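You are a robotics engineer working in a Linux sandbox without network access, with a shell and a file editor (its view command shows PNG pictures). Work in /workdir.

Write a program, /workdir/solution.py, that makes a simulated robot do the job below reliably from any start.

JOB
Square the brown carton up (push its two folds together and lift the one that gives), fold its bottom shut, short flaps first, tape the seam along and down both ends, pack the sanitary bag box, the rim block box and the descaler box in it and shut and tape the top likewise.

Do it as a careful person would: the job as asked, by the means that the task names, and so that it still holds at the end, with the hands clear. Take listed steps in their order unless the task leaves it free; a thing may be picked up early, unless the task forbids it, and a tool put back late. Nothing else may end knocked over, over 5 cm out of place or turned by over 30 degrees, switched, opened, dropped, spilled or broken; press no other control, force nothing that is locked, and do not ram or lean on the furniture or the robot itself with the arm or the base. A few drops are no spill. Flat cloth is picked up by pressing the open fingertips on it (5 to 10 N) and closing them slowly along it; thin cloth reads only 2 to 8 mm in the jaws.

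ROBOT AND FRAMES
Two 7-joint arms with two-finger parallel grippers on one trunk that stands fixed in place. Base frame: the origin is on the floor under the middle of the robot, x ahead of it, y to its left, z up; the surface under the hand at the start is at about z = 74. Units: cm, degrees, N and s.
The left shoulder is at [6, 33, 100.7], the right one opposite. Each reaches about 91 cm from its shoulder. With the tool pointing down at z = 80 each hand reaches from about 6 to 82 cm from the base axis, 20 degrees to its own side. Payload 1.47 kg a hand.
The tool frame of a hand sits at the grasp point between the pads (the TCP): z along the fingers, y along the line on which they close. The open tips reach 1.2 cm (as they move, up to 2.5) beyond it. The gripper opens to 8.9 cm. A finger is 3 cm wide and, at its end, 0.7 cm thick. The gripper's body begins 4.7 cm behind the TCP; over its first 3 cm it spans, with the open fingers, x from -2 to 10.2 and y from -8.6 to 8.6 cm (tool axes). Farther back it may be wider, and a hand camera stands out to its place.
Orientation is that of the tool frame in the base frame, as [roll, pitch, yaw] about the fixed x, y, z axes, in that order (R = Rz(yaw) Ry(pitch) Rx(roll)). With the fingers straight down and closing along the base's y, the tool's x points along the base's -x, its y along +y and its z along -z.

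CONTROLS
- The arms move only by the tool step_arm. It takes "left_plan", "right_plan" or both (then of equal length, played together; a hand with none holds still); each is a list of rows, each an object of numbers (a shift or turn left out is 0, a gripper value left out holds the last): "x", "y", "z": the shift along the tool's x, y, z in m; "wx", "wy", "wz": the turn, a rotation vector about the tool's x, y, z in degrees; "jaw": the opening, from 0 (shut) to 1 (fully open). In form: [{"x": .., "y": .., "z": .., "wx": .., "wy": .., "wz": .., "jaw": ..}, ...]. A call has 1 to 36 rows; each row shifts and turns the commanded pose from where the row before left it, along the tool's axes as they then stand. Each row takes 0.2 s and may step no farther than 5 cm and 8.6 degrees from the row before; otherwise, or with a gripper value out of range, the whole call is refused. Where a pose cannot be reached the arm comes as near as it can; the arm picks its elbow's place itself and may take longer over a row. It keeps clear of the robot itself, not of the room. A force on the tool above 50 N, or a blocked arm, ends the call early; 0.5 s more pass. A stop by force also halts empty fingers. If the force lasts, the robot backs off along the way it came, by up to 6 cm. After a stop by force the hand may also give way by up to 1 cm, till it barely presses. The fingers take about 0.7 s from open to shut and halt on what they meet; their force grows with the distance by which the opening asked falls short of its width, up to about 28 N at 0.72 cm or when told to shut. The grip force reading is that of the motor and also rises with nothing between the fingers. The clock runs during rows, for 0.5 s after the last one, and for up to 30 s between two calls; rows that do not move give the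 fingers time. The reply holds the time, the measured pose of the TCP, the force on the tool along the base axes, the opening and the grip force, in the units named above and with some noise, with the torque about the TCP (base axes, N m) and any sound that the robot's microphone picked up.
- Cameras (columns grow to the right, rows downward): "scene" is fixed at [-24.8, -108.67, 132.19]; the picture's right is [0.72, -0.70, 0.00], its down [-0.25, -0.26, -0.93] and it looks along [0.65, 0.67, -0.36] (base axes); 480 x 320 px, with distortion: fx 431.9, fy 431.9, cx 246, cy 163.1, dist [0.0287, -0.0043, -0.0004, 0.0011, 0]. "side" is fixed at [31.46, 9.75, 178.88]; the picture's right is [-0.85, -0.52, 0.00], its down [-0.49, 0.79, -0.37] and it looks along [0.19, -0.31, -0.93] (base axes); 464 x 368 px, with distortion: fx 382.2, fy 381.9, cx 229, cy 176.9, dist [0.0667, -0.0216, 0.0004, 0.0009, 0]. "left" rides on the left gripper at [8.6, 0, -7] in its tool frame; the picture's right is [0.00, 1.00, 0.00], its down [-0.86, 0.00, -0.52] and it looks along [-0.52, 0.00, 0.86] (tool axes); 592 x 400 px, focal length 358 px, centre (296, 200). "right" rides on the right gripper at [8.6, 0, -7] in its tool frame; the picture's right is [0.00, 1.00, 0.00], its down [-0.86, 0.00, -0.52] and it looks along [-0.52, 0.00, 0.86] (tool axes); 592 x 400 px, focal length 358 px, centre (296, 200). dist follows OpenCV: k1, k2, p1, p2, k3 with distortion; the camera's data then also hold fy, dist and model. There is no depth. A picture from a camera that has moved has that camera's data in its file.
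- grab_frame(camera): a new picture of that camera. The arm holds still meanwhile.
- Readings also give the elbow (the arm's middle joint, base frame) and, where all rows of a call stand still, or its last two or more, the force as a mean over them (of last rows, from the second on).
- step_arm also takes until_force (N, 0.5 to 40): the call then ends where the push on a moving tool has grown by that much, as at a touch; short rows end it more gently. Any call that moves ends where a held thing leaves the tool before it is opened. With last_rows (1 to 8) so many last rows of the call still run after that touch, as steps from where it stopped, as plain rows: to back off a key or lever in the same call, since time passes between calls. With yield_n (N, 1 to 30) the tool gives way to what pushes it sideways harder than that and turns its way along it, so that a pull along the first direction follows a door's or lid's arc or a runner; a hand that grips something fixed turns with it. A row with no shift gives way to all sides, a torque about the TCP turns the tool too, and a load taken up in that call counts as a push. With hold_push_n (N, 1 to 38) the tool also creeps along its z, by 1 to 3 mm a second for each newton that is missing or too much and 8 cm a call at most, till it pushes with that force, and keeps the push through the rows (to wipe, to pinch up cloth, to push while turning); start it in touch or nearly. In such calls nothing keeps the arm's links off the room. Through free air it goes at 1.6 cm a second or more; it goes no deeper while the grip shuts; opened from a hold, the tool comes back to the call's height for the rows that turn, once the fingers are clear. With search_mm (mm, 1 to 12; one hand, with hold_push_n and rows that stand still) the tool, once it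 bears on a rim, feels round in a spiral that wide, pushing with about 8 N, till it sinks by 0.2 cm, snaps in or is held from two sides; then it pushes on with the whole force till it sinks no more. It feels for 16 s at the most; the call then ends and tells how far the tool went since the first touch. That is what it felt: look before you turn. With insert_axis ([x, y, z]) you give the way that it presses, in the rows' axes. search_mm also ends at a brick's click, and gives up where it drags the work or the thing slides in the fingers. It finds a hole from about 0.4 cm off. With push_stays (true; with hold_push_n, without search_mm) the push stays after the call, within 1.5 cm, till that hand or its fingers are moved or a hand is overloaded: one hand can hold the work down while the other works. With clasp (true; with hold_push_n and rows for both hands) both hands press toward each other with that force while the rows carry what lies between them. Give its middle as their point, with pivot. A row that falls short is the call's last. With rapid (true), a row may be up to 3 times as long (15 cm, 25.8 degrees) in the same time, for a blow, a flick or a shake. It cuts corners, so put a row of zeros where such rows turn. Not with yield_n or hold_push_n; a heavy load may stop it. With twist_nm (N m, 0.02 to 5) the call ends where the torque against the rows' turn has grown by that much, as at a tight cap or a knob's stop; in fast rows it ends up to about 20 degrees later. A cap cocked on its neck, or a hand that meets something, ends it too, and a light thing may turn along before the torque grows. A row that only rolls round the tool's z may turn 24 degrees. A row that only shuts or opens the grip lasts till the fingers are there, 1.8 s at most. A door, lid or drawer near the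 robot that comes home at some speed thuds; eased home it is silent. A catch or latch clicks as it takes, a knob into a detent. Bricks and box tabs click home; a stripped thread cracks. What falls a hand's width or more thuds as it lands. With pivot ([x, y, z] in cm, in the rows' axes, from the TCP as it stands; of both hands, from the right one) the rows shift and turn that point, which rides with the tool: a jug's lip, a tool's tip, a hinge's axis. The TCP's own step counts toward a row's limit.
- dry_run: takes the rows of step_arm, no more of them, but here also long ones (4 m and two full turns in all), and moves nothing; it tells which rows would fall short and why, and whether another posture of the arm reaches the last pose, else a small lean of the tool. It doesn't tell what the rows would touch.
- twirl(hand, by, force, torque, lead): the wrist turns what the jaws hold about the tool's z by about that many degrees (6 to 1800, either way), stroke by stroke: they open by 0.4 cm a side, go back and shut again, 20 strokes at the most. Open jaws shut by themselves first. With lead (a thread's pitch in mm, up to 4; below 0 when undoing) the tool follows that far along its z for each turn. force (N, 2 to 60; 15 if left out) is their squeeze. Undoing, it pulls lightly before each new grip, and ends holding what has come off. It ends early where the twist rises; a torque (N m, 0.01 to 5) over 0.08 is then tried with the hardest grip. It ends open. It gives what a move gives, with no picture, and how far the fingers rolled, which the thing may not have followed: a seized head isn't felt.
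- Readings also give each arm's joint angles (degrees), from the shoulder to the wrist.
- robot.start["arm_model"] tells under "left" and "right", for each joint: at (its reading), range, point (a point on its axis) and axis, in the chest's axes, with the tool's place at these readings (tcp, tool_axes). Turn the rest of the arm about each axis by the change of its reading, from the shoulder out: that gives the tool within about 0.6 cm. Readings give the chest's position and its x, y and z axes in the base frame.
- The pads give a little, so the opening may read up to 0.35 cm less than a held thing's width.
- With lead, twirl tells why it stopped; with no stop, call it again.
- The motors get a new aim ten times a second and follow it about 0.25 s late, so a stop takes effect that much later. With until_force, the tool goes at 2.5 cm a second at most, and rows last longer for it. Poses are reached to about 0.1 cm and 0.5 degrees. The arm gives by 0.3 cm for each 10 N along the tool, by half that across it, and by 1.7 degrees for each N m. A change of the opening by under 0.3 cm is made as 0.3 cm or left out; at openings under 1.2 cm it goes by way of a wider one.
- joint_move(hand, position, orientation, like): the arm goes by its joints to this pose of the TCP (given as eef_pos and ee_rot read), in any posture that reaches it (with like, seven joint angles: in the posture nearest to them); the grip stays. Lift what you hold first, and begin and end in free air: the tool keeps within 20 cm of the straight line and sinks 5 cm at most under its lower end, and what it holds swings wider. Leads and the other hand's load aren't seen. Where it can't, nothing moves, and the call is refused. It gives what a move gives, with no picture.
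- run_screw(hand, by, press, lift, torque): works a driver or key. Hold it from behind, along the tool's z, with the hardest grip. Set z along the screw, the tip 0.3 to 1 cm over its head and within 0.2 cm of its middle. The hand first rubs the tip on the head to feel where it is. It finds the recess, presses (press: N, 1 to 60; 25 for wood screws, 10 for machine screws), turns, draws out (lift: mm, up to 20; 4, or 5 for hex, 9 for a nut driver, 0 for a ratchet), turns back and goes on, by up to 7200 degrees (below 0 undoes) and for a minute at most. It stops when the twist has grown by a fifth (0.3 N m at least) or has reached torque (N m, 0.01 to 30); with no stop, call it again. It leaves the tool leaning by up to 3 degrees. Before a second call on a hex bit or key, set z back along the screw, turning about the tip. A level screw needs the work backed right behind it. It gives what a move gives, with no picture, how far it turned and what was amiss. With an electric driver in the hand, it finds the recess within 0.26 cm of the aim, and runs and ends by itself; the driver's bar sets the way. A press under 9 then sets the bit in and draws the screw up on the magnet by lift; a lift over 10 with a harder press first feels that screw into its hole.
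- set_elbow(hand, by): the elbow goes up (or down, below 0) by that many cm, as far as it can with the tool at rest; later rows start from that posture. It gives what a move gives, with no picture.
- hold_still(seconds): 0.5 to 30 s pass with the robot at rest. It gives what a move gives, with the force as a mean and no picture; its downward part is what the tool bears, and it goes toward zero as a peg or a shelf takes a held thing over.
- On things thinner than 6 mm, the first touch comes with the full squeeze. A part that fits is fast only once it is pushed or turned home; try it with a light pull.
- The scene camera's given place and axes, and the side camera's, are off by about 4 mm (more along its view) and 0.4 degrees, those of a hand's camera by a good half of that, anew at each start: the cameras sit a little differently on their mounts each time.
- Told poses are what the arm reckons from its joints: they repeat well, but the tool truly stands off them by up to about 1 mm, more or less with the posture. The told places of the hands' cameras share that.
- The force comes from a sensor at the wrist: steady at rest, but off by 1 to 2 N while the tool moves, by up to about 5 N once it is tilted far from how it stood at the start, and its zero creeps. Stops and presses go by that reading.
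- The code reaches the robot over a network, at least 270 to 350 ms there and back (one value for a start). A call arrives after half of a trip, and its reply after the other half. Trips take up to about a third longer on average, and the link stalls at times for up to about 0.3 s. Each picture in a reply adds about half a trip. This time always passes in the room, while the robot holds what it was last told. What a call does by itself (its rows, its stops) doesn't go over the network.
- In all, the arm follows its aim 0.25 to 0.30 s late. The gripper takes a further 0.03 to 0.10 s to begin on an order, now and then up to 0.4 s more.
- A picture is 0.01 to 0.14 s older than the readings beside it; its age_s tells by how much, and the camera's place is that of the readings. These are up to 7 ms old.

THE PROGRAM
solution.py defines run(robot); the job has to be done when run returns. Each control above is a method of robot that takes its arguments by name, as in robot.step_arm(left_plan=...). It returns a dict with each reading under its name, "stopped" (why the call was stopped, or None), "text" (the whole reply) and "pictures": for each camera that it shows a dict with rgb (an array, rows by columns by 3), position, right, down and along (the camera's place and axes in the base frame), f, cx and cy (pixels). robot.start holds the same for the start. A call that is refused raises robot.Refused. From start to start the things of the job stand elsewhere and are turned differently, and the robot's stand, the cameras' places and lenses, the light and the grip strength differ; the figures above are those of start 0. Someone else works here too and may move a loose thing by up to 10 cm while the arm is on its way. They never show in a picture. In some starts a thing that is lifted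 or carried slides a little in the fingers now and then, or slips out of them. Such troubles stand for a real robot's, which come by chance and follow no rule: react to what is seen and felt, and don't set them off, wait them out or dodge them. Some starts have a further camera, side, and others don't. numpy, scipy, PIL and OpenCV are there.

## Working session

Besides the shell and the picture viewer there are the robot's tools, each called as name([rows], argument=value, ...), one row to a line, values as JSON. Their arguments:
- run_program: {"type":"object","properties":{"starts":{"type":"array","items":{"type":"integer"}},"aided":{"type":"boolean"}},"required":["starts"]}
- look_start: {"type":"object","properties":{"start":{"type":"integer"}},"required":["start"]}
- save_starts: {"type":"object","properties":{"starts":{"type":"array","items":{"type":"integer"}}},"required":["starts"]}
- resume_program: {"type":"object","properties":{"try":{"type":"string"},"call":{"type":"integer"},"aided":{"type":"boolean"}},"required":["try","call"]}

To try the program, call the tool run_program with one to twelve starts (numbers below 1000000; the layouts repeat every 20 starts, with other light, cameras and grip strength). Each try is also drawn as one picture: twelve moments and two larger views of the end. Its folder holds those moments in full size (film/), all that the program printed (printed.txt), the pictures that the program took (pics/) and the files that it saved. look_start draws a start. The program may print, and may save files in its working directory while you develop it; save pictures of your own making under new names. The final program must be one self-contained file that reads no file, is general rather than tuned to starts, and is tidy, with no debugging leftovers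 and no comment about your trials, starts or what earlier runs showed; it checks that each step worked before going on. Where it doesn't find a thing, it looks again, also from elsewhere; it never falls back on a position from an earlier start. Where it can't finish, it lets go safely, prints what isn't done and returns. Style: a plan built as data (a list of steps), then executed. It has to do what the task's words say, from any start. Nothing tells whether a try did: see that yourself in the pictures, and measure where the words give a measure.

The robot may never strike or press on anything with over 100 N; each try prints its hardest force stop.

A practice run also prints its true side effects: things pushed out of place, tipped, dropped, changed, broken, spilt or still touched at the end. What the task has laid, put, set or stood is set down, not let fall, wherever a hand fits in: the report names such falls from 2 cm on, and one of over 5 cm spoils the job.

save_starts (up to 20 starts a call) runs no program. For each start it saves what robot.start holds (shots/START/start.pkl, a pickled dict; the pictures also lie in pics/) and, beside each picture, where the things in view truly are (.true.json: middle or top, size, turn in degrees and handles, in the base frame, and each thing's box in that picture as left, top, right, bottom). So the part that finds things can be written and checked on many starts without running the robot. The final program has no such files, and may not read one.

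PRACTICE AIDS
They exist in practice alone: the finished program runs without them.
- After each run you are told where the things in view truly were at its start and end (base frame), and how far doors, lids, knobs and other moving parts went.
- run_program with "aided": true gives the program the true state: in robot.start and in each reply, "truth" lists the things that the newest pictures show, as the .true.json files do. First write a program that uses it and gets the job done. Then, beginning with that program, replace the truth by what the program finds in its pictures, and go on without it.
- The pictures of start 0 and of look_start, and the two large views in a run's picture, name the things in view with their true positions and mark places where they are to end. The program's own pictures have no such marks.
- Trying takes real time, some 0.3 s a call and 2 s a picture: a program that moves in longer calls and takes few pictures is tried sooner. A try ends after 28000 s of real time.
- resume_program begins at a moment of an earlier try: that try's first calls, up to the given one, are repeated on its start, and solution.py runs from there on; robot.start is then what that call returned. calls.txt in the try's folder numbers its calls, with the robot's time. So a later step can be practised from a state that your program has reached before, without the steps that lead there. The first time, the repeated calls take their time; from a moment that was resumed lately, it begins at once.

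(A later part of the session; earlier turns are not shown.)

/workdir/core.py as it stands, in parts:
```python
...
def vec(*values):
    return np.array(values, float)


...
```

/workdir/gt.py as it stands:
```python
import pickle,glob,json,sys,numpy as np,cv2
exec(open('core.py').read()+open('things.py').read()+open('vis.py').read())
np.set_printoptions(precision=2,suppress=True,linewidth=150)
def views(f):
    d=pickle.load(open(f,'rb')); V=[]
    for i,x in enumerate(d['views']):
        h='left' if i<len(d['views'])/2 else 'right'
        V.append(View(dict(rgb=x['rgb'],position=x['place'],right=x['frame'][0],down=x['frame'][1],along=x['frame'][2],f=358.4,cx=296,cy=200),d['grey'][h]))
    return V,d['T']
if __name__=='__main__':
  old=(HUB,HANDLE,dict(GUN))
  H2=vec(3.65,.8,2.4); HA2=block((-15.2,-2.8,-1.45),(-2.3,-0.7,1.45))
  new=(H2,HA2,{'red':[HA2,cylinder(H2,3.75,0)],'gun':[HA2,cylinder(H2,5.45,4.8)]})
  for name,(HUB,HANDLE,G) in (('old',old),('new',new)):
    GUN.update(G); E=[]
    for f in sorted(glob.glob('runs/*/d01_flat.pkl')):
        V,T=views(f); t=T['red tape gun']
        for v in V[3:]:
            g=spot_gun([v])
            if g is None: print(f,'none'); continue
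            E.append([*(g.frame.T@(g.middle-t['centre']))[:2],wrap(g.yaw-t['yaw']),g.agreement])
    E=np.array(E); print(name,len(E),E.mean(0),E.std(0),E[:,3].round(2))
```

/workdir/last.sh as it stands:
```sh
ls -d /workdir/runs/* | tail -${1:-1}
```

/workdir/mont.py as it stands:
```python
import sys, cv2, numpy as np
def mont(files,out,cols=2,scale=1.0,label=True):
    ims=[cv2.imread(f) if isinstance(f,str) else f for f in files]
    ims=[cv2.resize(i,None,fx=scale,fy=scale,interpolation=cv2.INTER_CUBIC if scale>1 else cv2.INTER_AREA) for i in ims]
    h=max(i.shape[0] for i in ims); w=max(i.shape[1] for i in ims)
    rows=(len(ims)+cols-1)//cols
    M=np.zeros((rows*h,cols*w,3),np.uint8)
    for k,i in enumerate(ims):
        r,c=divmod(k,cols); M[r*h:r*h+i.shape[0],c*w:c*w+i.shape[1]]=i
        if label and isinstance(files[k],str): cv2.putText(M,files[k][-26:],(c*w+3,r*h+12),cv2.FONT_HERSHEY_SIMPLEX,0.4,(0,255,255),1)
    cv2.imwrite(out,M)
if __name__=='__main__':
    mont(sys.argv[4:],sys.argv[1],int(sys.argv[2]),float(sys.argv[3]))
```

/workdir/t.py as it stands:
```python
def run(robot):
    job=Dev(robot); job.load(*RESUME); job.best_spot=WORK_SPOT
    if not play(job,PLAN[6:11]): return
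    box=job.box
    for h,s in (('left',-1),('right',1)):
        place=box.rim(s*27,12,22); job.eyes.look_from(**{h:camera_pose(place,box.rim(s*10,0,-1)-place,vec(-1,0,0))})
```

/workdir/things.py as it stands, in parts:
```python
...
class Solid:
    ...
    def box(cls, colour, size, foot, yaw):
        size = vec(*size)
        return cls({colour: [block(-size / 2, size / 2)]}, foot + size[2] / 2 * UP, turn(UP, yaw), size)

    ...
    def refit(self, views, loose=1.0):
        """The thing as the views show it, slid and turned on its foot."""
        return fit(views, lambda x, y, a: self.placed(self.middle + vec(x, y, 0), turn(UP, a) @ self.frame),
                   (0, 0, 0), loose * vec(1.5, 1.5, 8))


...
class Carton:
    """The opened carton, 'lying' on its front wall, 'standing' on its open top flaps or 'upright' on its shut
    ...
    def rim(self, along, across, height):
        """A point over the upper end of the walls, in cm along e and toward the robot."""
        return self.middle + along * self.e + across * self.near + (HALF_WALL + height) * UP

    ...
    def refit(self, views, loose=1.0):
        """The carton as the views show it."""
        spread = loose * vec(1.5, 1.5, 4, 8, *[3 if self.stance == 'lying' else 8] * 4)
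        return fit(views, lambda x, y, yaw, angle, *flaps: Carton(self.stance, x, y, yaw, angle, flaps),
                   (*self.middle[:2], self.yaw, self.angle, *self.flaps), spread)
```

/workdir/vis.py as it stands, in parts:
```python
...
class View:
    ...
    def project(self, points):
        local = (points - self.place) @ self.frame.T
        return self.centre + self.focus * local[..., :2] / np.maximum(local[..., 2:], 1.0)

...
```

```bash
cd /workdir && D=$(sh last.sh); ls $D/pics | grep png | tail -4; python3 - <<E
from mont import mont
import glob,cv2
f=sorted(glob.glob('$D/pics/*.png'))[-2:]
im=cv2.imread('$D/film.png')[600:]
mont(f+[im[:,:640],im[:,640:]],'v/a.png',2,1.1)
E
```

```text
178_right.png
188_left.png
189_right.png
192_left.png
```

View /workdir/v/a.png

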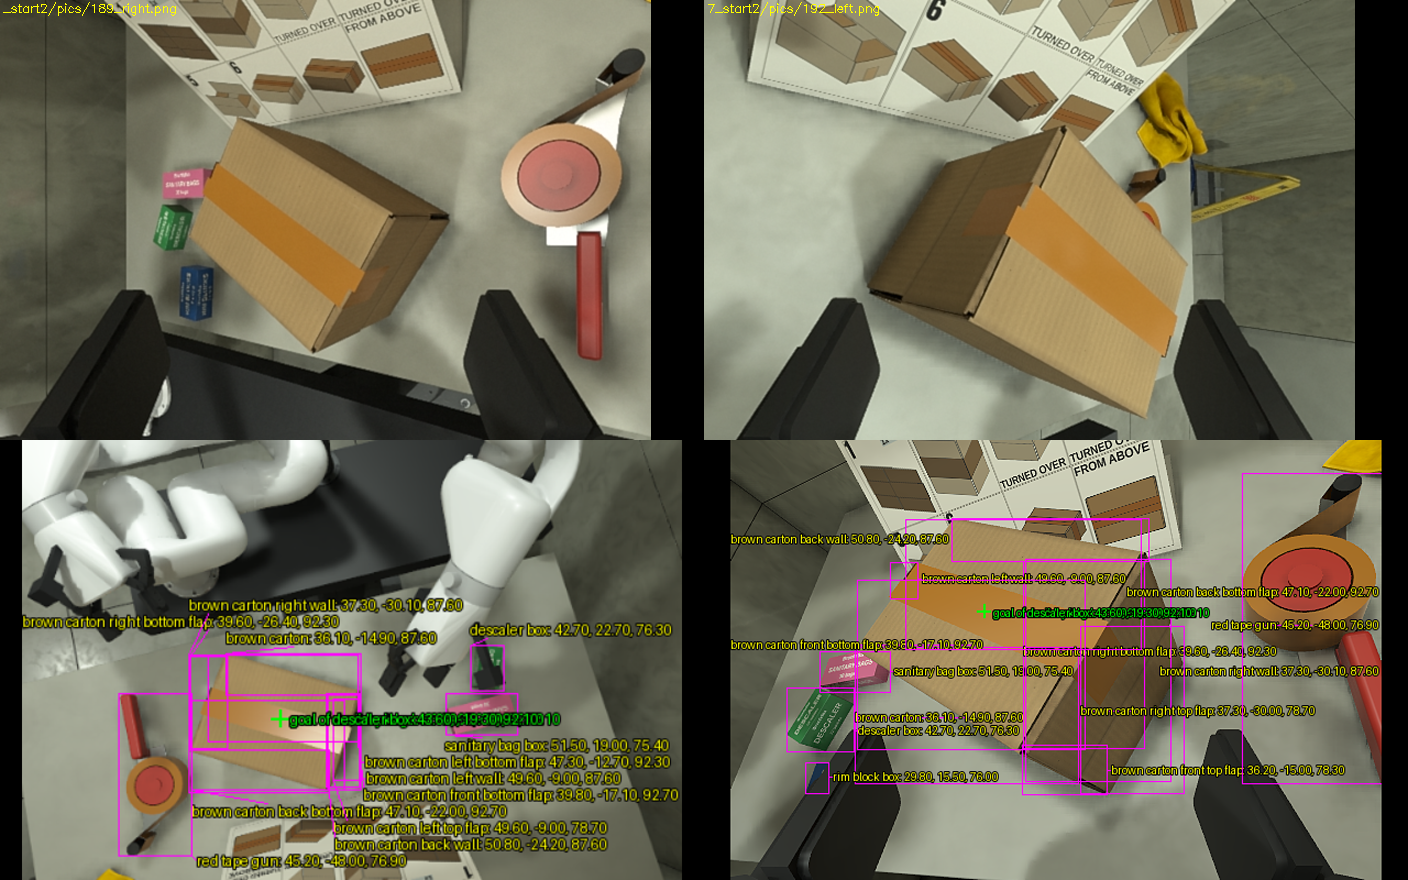

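```bash
cd /workdir; cat > tt.py <<'E'
from gt import *
def show(f):
    V,T=views(f)
    k=vec(*T['back wall']['centre']); fr=vec(*T['brown carton']['centre']); m=(k+fr)/2
    up=m[2]<82; box=Carton('upright' if up else 'standing',m[0],m[1],240,90,(90,)*4).refit(V)
    print(f,box.yaw,box.agreement)
    for v,s in zip(V,(-1,1)):
        warm=v.tint*np.cos(np.radians(v.hue))
        def at(P,A=warm):
            c,r=np.round(v.project(np.array(P))).astype(int).T; return A[r.clip(0,399),c.clip(0,591)]
        for A in (warm,v.tint):
            print(' top',np.array([at([box.rim(x,t,0.2) for t in (-1,1)],A).mean()-at([box.rim(x,t,0.2) for t in (-4.5,4.5)],A).mean() for x in np.arange(-11,12,2)]),' wall',
             np.array([at([box.rim(s*12.35,t,-z) for t in (-1,0,1)],A).mean()-at([box.rim(s*12.35,t,-z) for t in (-5,-4,4,5)],A).mean() for z in (1,2,3,4,5,6,7)]))
for f in sys.argv[1:]: show(f)
E
python3 tt.py runs/057*/d10*.pkl runs/051*/d08*.pkl runs/051*/d13*.pkl
```

```text
runs/057_start2/d10_standing.pkl 240.01112792671972 0.9615096973625168
 top [0.19 0.2  0.2  0.21 0.22 0.22 0.22 0.22 0.22 0.22 0.19 0.17]  wall [0.11 0.08 0.08 0.08 0.07 0.04 0.  ]
 top [0.41 0.45 0.47 0.51 0.56 0.54 0.58 0.6  0.6  0.59 0.44 0.32]  wall [0.13 0.05 0.04 0.03 0.02 0.02 0.01]
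 top [0.22 0.22 0.23 0.23 0.22 0.23 0.23 0.22 0.22 0.22 0.22 0.22]  wall [0.13 0.1  0.09 0.08 0.08 0.04 0.  ]
 top [0.65 0.65 0.66 0.65 0.66 0.66 0.66 0.63 0.62 0.62 0.6  0.59]  wall [0.23 0.12 0.09 0.07 0.07 0.03 0.01]
runs/051_start2/d08_standing.pkl 242.74723711829253 0.9638270159761265
 top [ 0.19 -0.01 -0.   -0.   -0.   -0.   -0.    0.   -0.   -0.    0.    0.  ]  wall [ 0.1   0.1   0.09  0.09  0.08  0.02 -0.  ]
 top [ 0.4  -0.01 -0.01 -0.01  0.   -0.   -0.01 -0.01 -0.01 -0.01 -0.   -0.  ]  wall [0.1  0.07 0.06 0.05 0.04 0.02 0.  ]
 top [ 0.21 -0.   -0.   -0.   -0.   -0.   -0.   -0.   -0.   -0.    0.01 -0.  ]  wall [-0. -0. -0. -0.  0. -0.  0.]
 top [ 0.54 -0.01 -0.01 -0.   -0.01 -0.01  0.   -0.01 -0.01 -0.01 -0.   -0.  ]  wall [ 0.01  0.    0.   -0.   -0.   -0.   -0.  ]
runs/051_start2/d13_upright.pkl 244.00625881775898 0.9572333309613605
 top [ 0.18 -0.   -0.   -0.   -0.   -0.   -0.   -0.   -0.   -0.01  0.   -0.  ]  wall [0.09 0.07 0.07 0.07 0.08 0.08 0.07]
 top [ 0.32 -0.01 -0.01 -0.01 -0.01 -0.01 -0.01 -0.   -0.01 -0.01 -0.   -0.01]  wall [0.07 0.02 0.01 0.02 0.05 0.04 0.01]
 top [ 0.23 -0.   -0.   -0.   -0.    0.    0.   -0.   -0.01 -0.01 -0.    0.  ]  wall [ 0.   -0.01 -0.   -0.    0.01 -0.   -0.  ]
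 top [ 0.6  -0.01 -0.01 -0.01 -0.   -0.   -0.   -0.01 -0.01 -0.   -0.   -0.  ]  wall [ 0.01 -0.01 -0.   -0.01  0.01  0.    0.01]
```

```bash
cd /workdir; ls; wc -l core.py things.py vis.py steps.py dev.py t.py; cat mk.sh
```

```text
__pycache__
bp.py
core.py
cs.py
data
dev.py
gt.py
hv.py
ih.py
ikt.py
k1.py
k2.py
ka.sh
ko.py
kp.py
ks.py
kv.sh
last.sh
lay.py
lg.py
lib0.py
mk.sh
mont.py
old
pics
prim.py
pv.sh
runs
shots
solution.py
start0
steps.py
t.py
things.py
tt.py
v
vis.py
vt.py
vt2.py
  293 core.py
  111 things.py
  251 vis.py
  605 steps.py
   87 dev.py
    6 t.py
 1353 total
cd /workdir; cat core.py things.py vis.py steps.py dev.py > solution.py
if [ -n "$1" ]; then python3 -c "
import sys;print('STATE=pickle.loads(%r)'%open(sys.argv[1],'rb').read())" runs/$1*/state$2.pkl >> solution.py; echo "RESUME=('$1',$2)" >> solution.py; fi
cat t.py >> solution.py; python3 -m py_compile solution.py; python3 -m pyflakes solution.py 2>/dev/null; date
```

```bash
cd /workdir; cat core.py things.py
```

```text
"""Squares a flat carton up, shuts and tapes its bottom, packs three boxes in it, and shuts and tapes its top."""
import copy
import re
from collections import Counter, namedtuple

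import cv2
import numpy as np
from scipy.optimize import least_squares
from scipy.spatial.transform import Rotation

HANDS = ('left', 'right')
UP = np.array([0.0, 0.0, 1.0])
TABLE = 74.0

# The carton, between the middles of its boards (cm).
LONG, SHORT, BOARD = 24.35, 17.35, 0.35
HALF_WALL, FLAP = 5.05, 8.55
REACH = HALF_WALL + FLAP
FLOOR = 2 * BOARD

# The carton's place, and the heading of its seam, at which both arms reach all of it.
WORK_SPOT, SEAM_YAW = (44, -20.5), 240

# Each box's colour and size, and where along the seam it is set down in the carton and then pushed to.
GOODS = {'sanitary bag box': ('pink', (13.0, 5.5, 2.8), -2.0, -7.5),
         'rim block box': ('blue', (10.0, 5.2, 4.0), 2.5, 7.5),
         'descaler box': ('green', (8.5, 4.6, 4.6), 0.0, 0.0)}


class Trouble(Exception):
    """A step did not come out as it should."""


# ---------------------------------------------------------------- geometry

def vec(*values):
    return np.array(values, float)


def unit(v):
    return np.asarray(v, float) / np.linalg.norm(v)


def cos_sin(degrees):
    return np.cos(np.radians(degrees)), np.sin(np.radians(degrees))


def heading(degrees):
    return vec(*cos_sin(degrees), 0)


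def bearing(v):
    return np.degrees(np.arctan2(v[1], v[0]))


def wrap(degrees, period=360):
    return (degrees + period / 2) % period - period / 2


def turn(axis, degrees):
    return cv2.Rodrigues(unit(axis) * np.radians(degrees))[0]


def axes(z, x):
    """Tool axes with the fingers along z and the camera toward x."""
    z = unit(z)
    x = unit(x - z * (x @ z))
    return np.column_stack([x, np.cross(z, x), z])


def at_height(point, height):
    return vec(point[0], point[1], TABLE + height)


def between(keys, count):
    """The keys, with so many even steps from each to the next."""
    keys = np.array(keys, float)
    return [a + (b - a) * k / count for a, b in zip(keys, keys[1:]) for k in range(1, count + 1)]


def tip_length(jaw):
    return np.interp(jaw, [0, 0.5, 0.8, 1], [2.4, 2.35, 1.85, 1.2])


def finger_pose(tip, frame, jaw):
    """The pose that puts the fingertips' edge, on the side away from the camera, at tip."""
    return tip - frame @ vec(-1.5, 0, tip_length(jaw)), frame, jaw


def side_hand(tip, out, lean, roll=0, jaw=0.55):
    """Fingers down and leaning toward out, camera outward, swung about out by roll."""
    c, s = cos_sin(lean)
    return finger_pose(tip, turn(out, roll) @ axes(-UP * c - out * s, out), jaw)


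def low_hand(tip, out, lean, jaw=0):
    """Fingers leaning toward out, camera on top."""
    c, s = cos_sin(lean)
    return finger_pose(tip, axes(-UP * c - out * s, -out), jaw)


def camera_pose(place, along, down):
    """The tool pose that puts the hand's camera at place."""
    along = unit(along)
    down = unit(down - along * (down @ along))
    mount = np.column_stack([vec(0, 1, 0), vec(-0.856, 0, -0.517), vec(-0.517, 0, 0.856)])
    frame = Rotation.from_matrix(np.column_stack([np.cross(down, along), down, along]) @ mount.T).as_matrix()
    return place - frame @ vec(8.6, 0, -7), frame, None


def shifted(pose, by, jaw=None):
    return pose[0] + by, pose[1], jaw


def span(a, b, step, swing):
    """How many steps of so many cm and degrees lead from one pose to another."""
    angle = np.degrees(np.linalg.norm(cv2.Rodrigues(a[1].T @ b[1])[0]))
    return max(1, int(np.ceil(max(np.linalg.norm(b[0] - a[0]) / step, angle / swing) - 1e-6)))


def cut(a, b, count):
    """So many even steps from one pose to another."""
    rotation = Rotation.from_matrix(a[1].T @ b[1]).as_rotvec()
    return [(a[0] + (b[0] - a[0]) * k, a[1] @ cv2.Rodrigues(rotation * k)[0], b[2]) for k in np.arange(1, count + 1) / count]


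def both(poses):
    """Splits a list of (left pose, right pose) into the two hands' ways."""
    return dict(zip(HANDS, map(list, zip(*poses))))


# ---------------------------------------------------------------- the arms

class Chain:
    """One arm's joints, to foresee how a way turns them."""

    def __init__(self, model, chest, chest_axes):
        self.rest = vec(*model['at'])
        self.low, self.high = np.array(model['range'], float).T
        self.points = np.array(model['point']) @ chest_axes + chest
        self.axes = np.array([unit(a) for a in model['axis']]) @ chest_axes
        self.tcp = vec(*model['tcp']) @ chest_axes + chest
        self.frame = (np.array(model['tool_axes']) @ chest_axes).T

    def forward(self, q):
        R, t, points, directions = np.eye(3), np.zeros(3), [], []
        for point, axis, angle in zip(self.points, self.axes, q - self.rest):
            points.append(R @ point + t)
            directions.append(R @ axis)
            step = turn(axis, angle)
            t, R = t + R @ (point - step @ point), R @ step
        return R @ self.tcp + t, R @ self.frame, np.array(points), np.array(directions)

    def follow(self, pose, q, free=np.ones(7)):
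        """The joint angles near q that reach the pose, and what they miss it by."""
        for _ in range(40):
            p, R, points, directions = self.forward(q)
            error = np.r_[pose[0] - p, 20 * cv2.Rodrigues(pose[1] @ R.T)[0].ravel()]
            if np.linalg.norm(error) < 0.05:
                break
            J = np.vstack([np.cross(directions, p - points).T, 20 * directions.T]) * free
            change = np.degrees(J.T @ np.linalg.solve(J @ J.T + 0.5 * np.eye(6), error))
            q = np.clip(q + change * min(1, 15 / np.abs(change).max()), self.low, self.high)
        return q, np.linalg.norm(error)

    def posture(self, pose, way=()):
        """Joint angles with the elbow up that reach the pose and stay clear of their limits along the way from there."""
        def cost(q):
            total, least, jerk = 0.2 * abs(q[1]) + 0.2 * abs(q[2]) + 15 * (q[5] < 0), np.inf, 0
            for ahead in poses:
                before, (q, miss) = q, self.follow(ahead, q)
                if miss > 3:
                    return 1000 + total
                least, jerk = np.minimum(least, np.minimum(q - self.low, self.high - q)), max(jerk, *np.abs(q - before)[3:])
                total += 10 * miss
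            return total + np.maximum(0, 40 - least).sum() + 2 * max(0, jerk - 10)

        poses = [pose] + [p for leg in zip([pose, *way], way) for p in cut(*leg, span(*leg, 4, 8))]
        wrists = [(0, 70), (-90, 70), (90, 70)] + [(0, -50)] * bool(way)
        seeds = [vec(20, 10, swivel, 110, *wrist, roll)
                 for swivel in ((0, -35, 35) if way else (0,)) for wrist in wrists for roll in (0, -110, 110)]
        found = sorted((self.follow(pose, seed, vec(1, 1, 0, 1, 1, 1, 1)) for seed in seeds), key=lambda t: t[1])
        return min({tuple(q // 5): q for q, miss in found if miss < found[0][1] + 0.1}.values(), key=cost)


class Arms:
    """Moves the hands through poses (position, axes, jaw) given in the base frame."""

    def __init__(self, robot, model):
        self.robot = robot
        self.reply = robot.hold_still(seconds=0.5)
        chest, chest_axes = vec(*self.reply['chest position']), np.array(self.reply['chest axes'])
        self.chains = {h: Chain(model[h], chest, chest_axes) for h in HANDS}
        self.aim = {h: self.pose(h) for h in HANDS}
        self.sounds = ''
        self.laden = set()

    def pose(self, hand):
        frame = Rotation.from_euler('xyz', self.reply[hand + '_ee_rot'], degrees=True).as_matrix()
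        return vec(*self.reply[hand + '_eef_pos']), frame, None

    def joints(self, hand):
        return vec(*self.reply[hand + '_joint angles'])

    def force(self, hand):
        return vec(*self.reply[hand + '_contact_force'])

    def opening(self, hand):
        return self.reply[hand + '_gripper_width']

    def wait(self, seconds=0.5):
        self.reply = self.robot.hold_still(seconds=seconds)

    def grip(self, **jaws):
        self.reply = self.robot.step_arm(**{h + '_plan': [{'jaw': float(j)}] for h, j in jaws.items()})

    def track(self, ways, step, swing):
        """The hands' ways, cut into equally many poses that lie one row apart."""
        tracks = {h: [self.aim[h]] for h in ways}
        for i in range(max(map(len, ways.values()))):
            legs = {h: (tracks[h][-1], way[min(i, len(way) - 1)]) for h, way in ways.items()}
            count = max(span(*leg, step, swing) for leg in legs.values())
            for h, leg in legs.items():
                tracks[h] += cut(*leg, count)
        return tracks

    @staticmethod
    def row(a, b):
        values = [*a[1].T @ (b[0] - a[0]) / 100, *Rotation.from_matrix(a[1].T @ b[1]).as_rotvec(degrees=True)]
        row = dict(zip(('x', 'y', 'z', 'wx', 'wy', 'wz'), map(float, values)))
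        return row if b[2] is None else {**row, 'jaw': float(b[2])}

    def go(self, step=4.0, swing=8.0, touch=None, **ways):
        """Takes each named hand through its pose or poses. With touch, tells whether it met something."""
        ways = {h: [way] if isinstance(way, tuple) else list(way) for h, way in ways.items()}
        tracks = self.track(ways, step, swing)
        extra = {'until_force': touch} if touch else {}
        self.sounds = ''
        while len(next(iter(tracks.values()))) > 1:
            plans = {h + '_plan': [self.row(a, b) for a, b in zip(t, t[1:37])] for h, t in tracks.items()}
            self.reply = self.robot.step_arm(**plans, **extra)
            self.sounds += ' '.join(line for line in self.reply['text'].split('\n') if line.startswith('heard'))
            stop = self.reply['stopped']
            if not stop:
                tracks = {h: t[36:] or t[-1:] for h, t in tracks.items()}
                continue
            idle = {h: [self.aim[h]] for h in HANDS if h not in ways}
            self.aim = {h: self.pose(h) for h in HANDS}
            if touch and 'as was asked' in stop:
                return True
            if 'left the tool' not in stop or any(h + ' hand' in stop for h in self.laden):
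                raise Trouble('a move was stopped: ' + stop)
            done = int(re.search(r'row (\d+)', stop).group(1)) if 'row ' in stop else 36
            ways = {**idle, **{h: t[done:] or t[-1:] for h, t in tracks.items()}}
            tracks = self.track(ways, step, swing)
        self.settle({h: way[-1] for h, way in ways.items()})
        return False

    def settle(self, goals):
        """Checks that the hands came to their goals, but for what they give under load."""
        short = []
        for h, goal in goals.items():
            here, load = self.pose(h), np.linalg.norm(self.force(h))
            miss = np.linalg.norm(here[0] - goal[0]) - 0.1 * load
            twist = np.degrees(Rotation.from_matrix(here[1].T @ goal[1]).magnitude()) - 0.5 * load
            self.aim[h] = here if miss > 0.4 or twist > 2 else goal
            if miss > 1.5 or twist > 6:
                short.append(f'the {h} hand fell short by {miss:.1f} cm and {twist:.0f} degrees')
        if short:
            raise Trouble(' and '.join(short))

    def travel(self, **goals):
        """Moves straight through free air to the goals, turning the hands the way that keeps their joints in range."""
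        ways = {}
        for h, goal in goals.items():
            chain, start, q = self.chains[h], self.aim[h][0], self.joints(h)
            change = chain.posture(goal) - q
            ways[h] = [(start + k * (goal[0] - start), chain.forward(q + k * change)[1], goal[2])
                       for k in np.arange(1, 6) / 6] + [goal]
        self.go(step=5.0, swing=8.3, **ways)

    def swing(self, hand, goal, way=()):
        """Moves by the joints, high over the things, into a posture that suits the way that is to follow."""
        try:
            self.reply = self.robot.joint_move(
                hand=hand, position=goal[0].tolist(), like=self.chains[hand].posture(goal, way).tolist(),
                orientation=Rotation.from_matrix(goal[1]).as_euler('xyz', degrees=True).tolist())
            self.aim[hand] = self.pose(hand)
        except self.robot.Refused as refusal:  #D
            print('   refused', hand, self.joints(hand), self.chains[hand].posture(goal, way), str(refusal)[:200])  #D
            self.travel(**{hand: goal})  #D
        except self.robot.Refused:
            self.travel(**{hand: goal})


# ---------------------------------------------------------------- the things

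CORNERS = np.array([(x, y, z) for x in (0, 1) for y in (0, 1) for z in (0, 1)], float)
CIRCLE = np.array([heading(a) for a in range(0, 360, 12)])


def block(low, high):
    return vec(*low) + CORNERS * (vec(*high) - vec(*low))


def cylinder(top, radius, depth):
    return np.vstack([top + radius * CIRCLE, top + radius * CIRCLE - depth * UP])


# The tape gun's axes run from its handle to its roller, to its left, and up as it lies.
ROLLER, HUB, GUN_HEIGHT = vec(14.15, -5.05, 0), vec(3.65, 0.8, 2.4), 2.9
HANDLE = block((-15.2, -2.8, -1.45), (-2.3, -0.7, 1.45))
GUN = {'red': [HANDLE, cylinder(HUB, 3.75, 0)], 'gun': [HANDLE, cylinder(HUB, 5.45, 4.8)]}
GUN_GRASP = vec(-5.2, -1.75, 0.3), axes(turn((0, 1, 0), -44) @ -UP, vec(1, 0, 0))
FLAT_SIZE = vec(41.2, 27.2, 1.2)


class Solid:
    """A rigid thing: its shape (convex bodies by colour, in its own axes) at some place."""

    stance = 'flat'

    def __init__(self, shape, middle, frame, size=None):
        self.shape, self.middle, self.frame, self.size = shape, middle, frame, size
        self.e, self.yaw = frame[:, 0], bearing(frame[:, 0])

    @classmethod
    def box(cls, colour, size, foot, yaw):
        size = vec(*size)
        return cls({colour: [block(-size / 2, size / 2)]}, foot + size[2] / 2 * UP, turn(UP, yaw), size)

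    def point(self, local):
        return self.middle + local @ self.frame.T

    def bodies(self):
        return {colour: [self.point(body) for body in bodies] for colour, bodies in self.shape.items()}

    def placed(self, middle, frame):
        return Solid(self.shape, middle, frame, self.size)

    def hand_at(self, grasp, jaw=None):
        """The hand's pose for a grasp that is given in the thing's own axes."""
        return self.point(grasp[0]), self.frame @ grasp[1], jaw

    def grasp_of(self, pose):
        return (pose[0] - self.middle) @ self.frame, self.frame.T @ pose[1]

    def refit(self, views, loose=1.0):
        """The thing as the views show it, slid and turned on its foot."""
        return fit(views, lambda x, y, a: self.placed(self.middle + vec(x, y, 0), turn(UP, a) @ self.frame),
                   (0, 0, 0), loose * vec(1.5, 1.5, 8))


def flat_carton(x, y, yaw):
    """The carton while it lies flat; e runs from its left fold to its right one."""
    return Solid.box('brown', FLAT_SIZE, vec(x, y, TABLE), yaw)


class Carton:
    """The opened carton, 'lying' on its front wall, 'standing' on its open top flaps or 'upright' on its shut
    bottom. e runs along the front wall, angle is that between it and the left wall, and flaps tells how far
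    the near, right, far and left flap of the upper end are folded in."""

    def __init__(self, stance, x, y, yaw, angle=90.0, flaps=(0, 0, 0, 0)):
        self.stance, self.yaw, self.angle, self.flaps = stance, yaw, angle, vec(*flaps)
        c, s = cos_sin(angle)
        height = {'lying': (BOARD + SHORT * s) / 2, 'standing': REACH, 'upright': HALF_WALL + BOARD / 2}[stance]
        self.middle, self.e, self.near = vec(x, y, TABLE + height), heading(yaw), heading(yaw - 90)
        self.n, self.up = (UP, self.near) if stance == 'lying' else (-self.near, UP)
        self.side = c * self.e + s * self.n

    def point(self, along, across, height=0.0):
        """along and across run from -1 to 1 between the walls; height is toward the upper end, in cm."""
        return self.middle + along * LONG / 2 * self.e + across * SHORT / 2 * self.side + height * self.up

    def rim(self, along, across, height):
        """A point over the upper end of the walls, in cm along e and toward the robot."""
        return self.middle + along * self.e + across * self.near + (HALF_WALL + height) * UP

    def local(self, points):
        """Points in cm along e and toward the robot, from the carton's middle."""
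        return (points - self.middle) @ np.array([self.e, self.near]).T

    def bodies(self):
        corners = np.array([self.point(1.014 * a, 1.02 * b) for a, b in ((-1, -1), (1, -1), (1, 1), (-1, 1), (-1, -1))])
        c, s = cos_sin(self.angle)
        slant = s * self.e - c * self.n
        foot = -(HALF_WALL + BOARD / 2 if self.stance == 'upright' else REACH) * self.up
        bodies = [corners + foot] if self.stance == 'upright' else []
        for i, out in enumerate((-self.n, slant, self.n, -slant)):
            c, s = cos_sin(self.flaps[i])
            hinge = corners[i:i + 2] + (HALF_WALL - BOARD * (i % 2)) * self.up
            edge = 0.985 * hinge + 0.015 * hinge[::-1] + FLAP * (c * self.up - s * out)
            bodies += [np.vstack([hinge, corners[i:i + 2] + foot]), np.vstack([hinge, edge])]
        return {'brown': bodies}

    def folded(self, *flaps):
        return Carton(self.stance, *self.middle[:2], self.yaw, self.angle, flaps)

    def refit(self, views, loose=1.0):
        """The carton as the views show it."""
        spread = loose * vec(1.5, 1.5, 4, 8, *[3 if self.stance == 'lying' else 8] * 4)
        return fit(views, lambda x, y, yaw, angle, *flaps: Carton(self.stance, x, y, yaw, angle, flaps),
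                   (*self.middle[:2], self.yaw, self.angle, *self.flaps), spread)
```

```bash
cd /workdir; cat vis.py
```

```text
# ---------------------------------------------------------------- seeing

# Each colour's range of hue, and the tint from which on it counts where it is pale and where it is deep.
COLOURS = {'brown': (25, 73, 0.14, 0.18), 'tape': (45, 73, 0.52, 0.52), 'red': (-8, 30, 0.2, 0.5),
           'gun': (-8, 73, 0.42, 0.45), 'pink': (-70, -8, 0.11, 0.4), 'green': (120, 200, 0.12, 0.4),
           'blue': (200, 262, 0.2, 0.4)}

# The fingers, the gripper with its camera, and the wrist, in the tool's axes.
HAND_SHAPE = [block((-2, -5, -4), (2, 5, 2.6)), block((-6, -8, -12), (11.5, 8, -3)), block((-6, -6, -30), (6, 6, -12))]


def table_grey(rgb):
    """The colour that a camera gives to the grey table."""
    pixels = rgb.reshape(-1, 3) + 1.0
    high, low = pixels.max(1), pixels.min(1)
    grey = pixels[(low > 0.7 * high) & (low > 70) & (high < 250)]
    return np.median(grey / grey.mean(1, keepdims=True), 0)


class View:
    """A hand camera's picture, with each pixel's hue and tint against the table's grey."""

    def __init__(self, picture, grey):
        self.place, self.focus = vec(*picture['position']), picture['f']
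        self.frame = np.array([picture['right'], picture['down'], picture['along']], float)
        self.centre = vec(picture['cx'] - 0.5, picture['cy'] - 0.5)
        red, green, blue = cv2.split(cv2.GaussianBlur(picture['rgb'] / grey, (0, 0), 0.8) + 3)
        warm, yellow = np.log(red / green), np.log(green / blue)
        self.hue, self.tint = wrap(np.degrees(np.arctan2(yellow, warm)) - 100) + 100, np.hypot(warm, yellow)
        self.known = (np.maximum(np.maximum(red, green), blue) > 45).astype(np.uint8)
        self.maps = {}
        self.rgb = picture['rgb']  #D

    def remounted(self, error):
        """The view from a camera that sits off by error: cm along and degrees about its axes."""
        view = copy.copy(self)
        view.place = self.place + error[:3] @ self.frame
        view.frame = cv2.Rodrigues(np.radians(error[3:]))[0] @ self.frame
        return view

    def project(self, points):
        local = (points - self.place) @ self.frame.T
        return self.centre + self.focus * local[..., :2] / np.maximum(local[..., 2:], 1.0)

    def ground(self, pixels, height):
        """Where the rays through the pixels meet the level of that height over the table."""
        rays = np.c_[(pixels - self.centre) / self.focus, np.ones(len(pixels))] @ self.frame
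        return self.place + rays * (TABLE + height - self.place[2]) / rays[:, 2:]

    def holds(self, point, margin):
        column, row = self.project(point)
        return margin < column < self.known.shape[1] - margin and margin < row < self.known.shape[0] - margin

    def outline(self, bodies):
        """The pixels that convex bodies, each given by its corners, cover."""
        mask = np.zeros_like(self.known)
        for corners in bodies:
            cv2.fillConvexPoly(mask, cv2.convexHull((self.project(corners) * 16).astype(np.int32)), 1, shift=4)
        return mask

    def hide(self, bodies):
        ahead = [body for body in bodies if ((body - self.place) @ self.frame[2]).max() > 1]
        self.known[self.outline(ahead) > 0] = 0

    def evidence(self, colour):
        """From 1 where a pixel has the colour to -1 where it has not; 0 where it tells nothing."""
        if colour not in self.maps:
            first, last, pale, deep = COLOURS[colour]
            tint = self.tint * ((self.hue > first) & (self.hue < last))
            edge = np.clip(0.5 * cv2.dilate(tint, np.ones((7, 7))), pale, deep)
            self.maps[colour] = (np.clip(2 * (tint / edge - 1), -1, 1) * self.known).astype(np.float32)
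        return self.maps[colour]

    def patch(self, colour, height):
        """The colour's largest patch, as points at that height over the table."""
        mask = cv2.morphologyEx((self.evidence(colour) > 0).astype(np.uint8), cv2.MORPH_CLOSE, np.ones((5, 5)))
        count, labels, stats, _ = cv2.connectedComponentsWithStats(cv2.erode(mask, np.ones((3, 3))))
        if count < 2 or stats[1:, 4].max() < 150:
            return np.zeros((0, 3))
        return self.ground(np.argwhere(labels == 1 + stats[1:, 4].argmax())[:, ::-1], height)


def support(views, thing):
    """How much the views speak for the thing being as it is given."""
    return sum(cv2.sumElems(cv2.copyTo(view.evidence(colour), view.outline(bodies)))[0]
               for colour, bodies in thing.bodies().items() for view in views)


def agreement(views, thing):
    """The share of the thing's outline that is filled with its colour, less what spills out around it."""
    area = miss = 0
    for colour, bodies in thing.bodies().items():
        for view in views:
            inside, evidence = view.outline(bodies), view.evidence(colour)
            around = cv2.dilate(inside, np.ones((21, 21))) > inside
            filled = cv2.morphologyEx(evidence, cv2.MORPH_CLOSE, np.ones((9, 9)))
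            area += np.count_nonzero(inside & view.known)
            miss += np.count_nonzero(filled[inside > 0] < 0) + np.count_nonzero(evidence[around] > 0)
    return 1 - miss / area if area > 300 else 0.0


def fit(views, make, guess, spread):
    """The thing make(*values) that the views support best, sought around a guess."""
    guess, spread = vec(*guess), vec(*spread)
    random, mean, scatter = np.random.default_rng(0), np.zeros(len(guess)), np.eye(len(guess))
    for _ in range(12 + 5 * len(guess)):
        tries = random.multivariate_normal(mean, scatter, 32)
        scores = [support(views, make(*guess + spread * t)) - 10 * t @ t for t in tries]
        best = tries[np.argsort(scores)[-8:]]
        scatter = 0.6 * scatter + 0.4 * (best - mean).T @ (best - mean) / len(best)
        mean = best.mean(0)
    thing = make(*guess + spread * mean)
    thing.agreement = agreement(views, thing)
    return thing


def best_of(things):
    return max(things, key=lambda thing: thing.agreement, default=None)


def largest_patch(views, colour, height):
    """The middle and the long axis's heading of the colour's largest patch, or None."""
    points = max((view.patch(colour, height) for view in views), key=len)
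    if not len(points):
        return None
    middle = points.mean(0)
    return middle, bearing(np.linalg.eigh(np.cov((points - middle)[:, :2].T))[1][:, 1])


def spot_good(views, name, floor=0.0):
    """One of the goods, on whichever of its long faces it lies, or None."""
    colour, (length, width, height) = GOODS[name][:2]
    patch = largest_patch(views, colour, floor + height / 2)
    if not patch:
        return None
    wide, tall = (Solid.box(colour, size, at_height(patch[0], floor), patch[1]).refit(views, 1.5)
                  for size in ((length, width, height), (length, height, width)))
    good = tall if tall.agreement > wide.agreement + 0.04 else wide
    return good if good.agreement > 0.6 else None


def spot_gun(views):
    """The tape gun as it lies on the table, or None."""
    patch = largest_patch(views, 'red', 2 * GUN_HEIGHT)
    if not patch:
        return None
    guns = []
    for yaw in (0, 45, -45, 90, -90):
        for part in (HUB, HANDLE.mean(0)):
            frame = turn(UP, yaw)
            guns.append(Solid(GUN, at_height(patch[0] - frame @ part, GUN_HEIGHT), frame).refit(views, 1.5))
            if guns[-1].agreement > 0.8:
                return guns[-1]
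    gun = best_of(guns)
    return gun if gun.agreement > 0.65 else None


def spot_carton(views, expected, stances):
    """The carton as it is expected, else wherever it is in one of the stances; or None."""
    found = [expected.refit(views)] if expected else []
    patch = largest_patch(views, 'brown', 4)
    if patch and not (found and found[0].agreement > 0.9):
        x, y = patch[0][:2]
        flaps = getattr(expected, 'flaps', (0, 0, 0, 0))
        for stance in stances:
            for yaw in (240, 270, 300):
                guess = (flat_carton(x, y, yaw) if stance == 'flat' else
                         Carton(stance, x, y, yaw, 50) if stance == 'lying' else Carton(stance, x, y, yaw, 80, flaps))
                found.append(guess.refit(views, 2.5).refit(views))
    carton = best_of(found)
    return carton if carton and carton.agreement > 0.8 else None


class Eyes:
    """The two hand cameras."""

    def __init__(self, robot, arms):
        self.robot, self.arms = robot, arms
        self.grey, self.error, self.views = {}, {h: np.zeros(6) for h in HANDS}, []

    def look(self, hand):
        picture = self.robot.grab_frame(camera=hand)['pictures'][hand]
        if hand not in self.grey:
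            self.grey[hand] = table_grey(picture['rgb'])
        view = View(picture, self.grey[hand]).remounted(self.error[hand])
        other = HANDS[hand == 'left']
        place, frame, _ = self.arms.pose(other)
        parts = [place + part @ frame.T for part in HAND_SHAPE]
        elbow = vec(*self.arms.reply[other + '_elbow']) + block((-6, -6, -6), (6, 6, 6))
        view.hide(parts + [np.vstack([parts[-1][::2], elbow])])
        return view

    def look_from(self, **poses):
        for h, pose in poses.items():
            self.arms.swing(h, pose)
        self.arms.grip(**{h: 1 for h in poses})
        return [self.look(h) for h in poses]

    def seek(self, name, spot, point, hands=HANDS, aside=30):
        """What spot finds in views from high up on either side of a point, and from elsewhere if need be."""
        for ahead, wider, height in ((0, 0, 53), (-7, -10, 60), (5, 9, 50)):
            poses = {}
            for h in hands:
                y = np.clip(point[1] + aside + wider, -12, 32) if h == 'left' else np.clip(point[1] - aside - wider, -62, -27)
                place = vec(np.clip(point[0], 44, 54) + ahead, y, TABLE + height)
                poses[h] = camera_pose(place, at_height(point, 9) - place, vec(-1, 0, 0))
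            self.views = self.look_from(**poses)
            thing = spot(self.views)
            if thing:
                return thing
        raise Trouble(f'the {name} is not to be seen')

    def calibrate(self, hand, views, things):
        """Finds how the camera sits off from how the same things appear in views with the hand turned."""
        marks = [HUB if thing.shape is GUN else thing.size * UP / 2 for thing in things]
        sightings = []
        for view in views:
            for i, thing in enumerate(things):
                seen = thing.refit([view], 0.5)
                if seen.agreement > 0.75 and view.holds(seen.point(marks[i]), 35):
                    sightings.append((view, i, view.project(seen.point(marks[i]))))

        def misses(values):
            points = [t.point(m) + vec(*d, 0) for t, m, d in zip(things, marks, values[6:].reshape(-1, 2))]
            pixels = [(view.remounted(values[:6]).project(points[i]) - pixel) / 0.7 for view, i, pixel in sightings]
            return np.concatenate([values[:6] / 0.25, values[6:] / 10, *pixels])

        error = least_squares(misses, np.zeros(6 + 2 * len(things)), loss='soft_l1').x[:6]
        print('cal', hand, len(sightings), error.round(2), np.abs(misses(least_squares(misses, np.zeros(6 + 2 * len(things)), loss='soft_l1').x)[6:]).max().round(1))  #D
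        if np.abs(error).max() < 1:
            self.error[hand] = self.error[hand] + error
            return [view.remounted(error) for view in views]
        return views

    def in_hand(self, hand, thing, grasp):
        """How a thing, taken with that grasp, sits in the fingers now; None if it is not there."""
        view = self.look(hand)
        pose = place, tool, _ = self.arms.pose(hand)
        frame = tool @ grasp[1].T

        def make(x, y, z, pitch):
            swung = turn(tool[:, 1], pitch) @ frame
            return thing.placed(place + tool @ vec(x, y, z) - swung @ grasp[0], swung)

        held = fit([view], make, (0, 0, 0, 0), (0.7, 0.15, 0.7, 4))
        self.held = held  #D
        point, frame = held.grasp_of(pose)
        between_pads = point - frame[:, 1] * ((point - grasp[0]) @ frame[:, 1])
        return (between_pads, frame) if held.agreement > 0.7 else None
```

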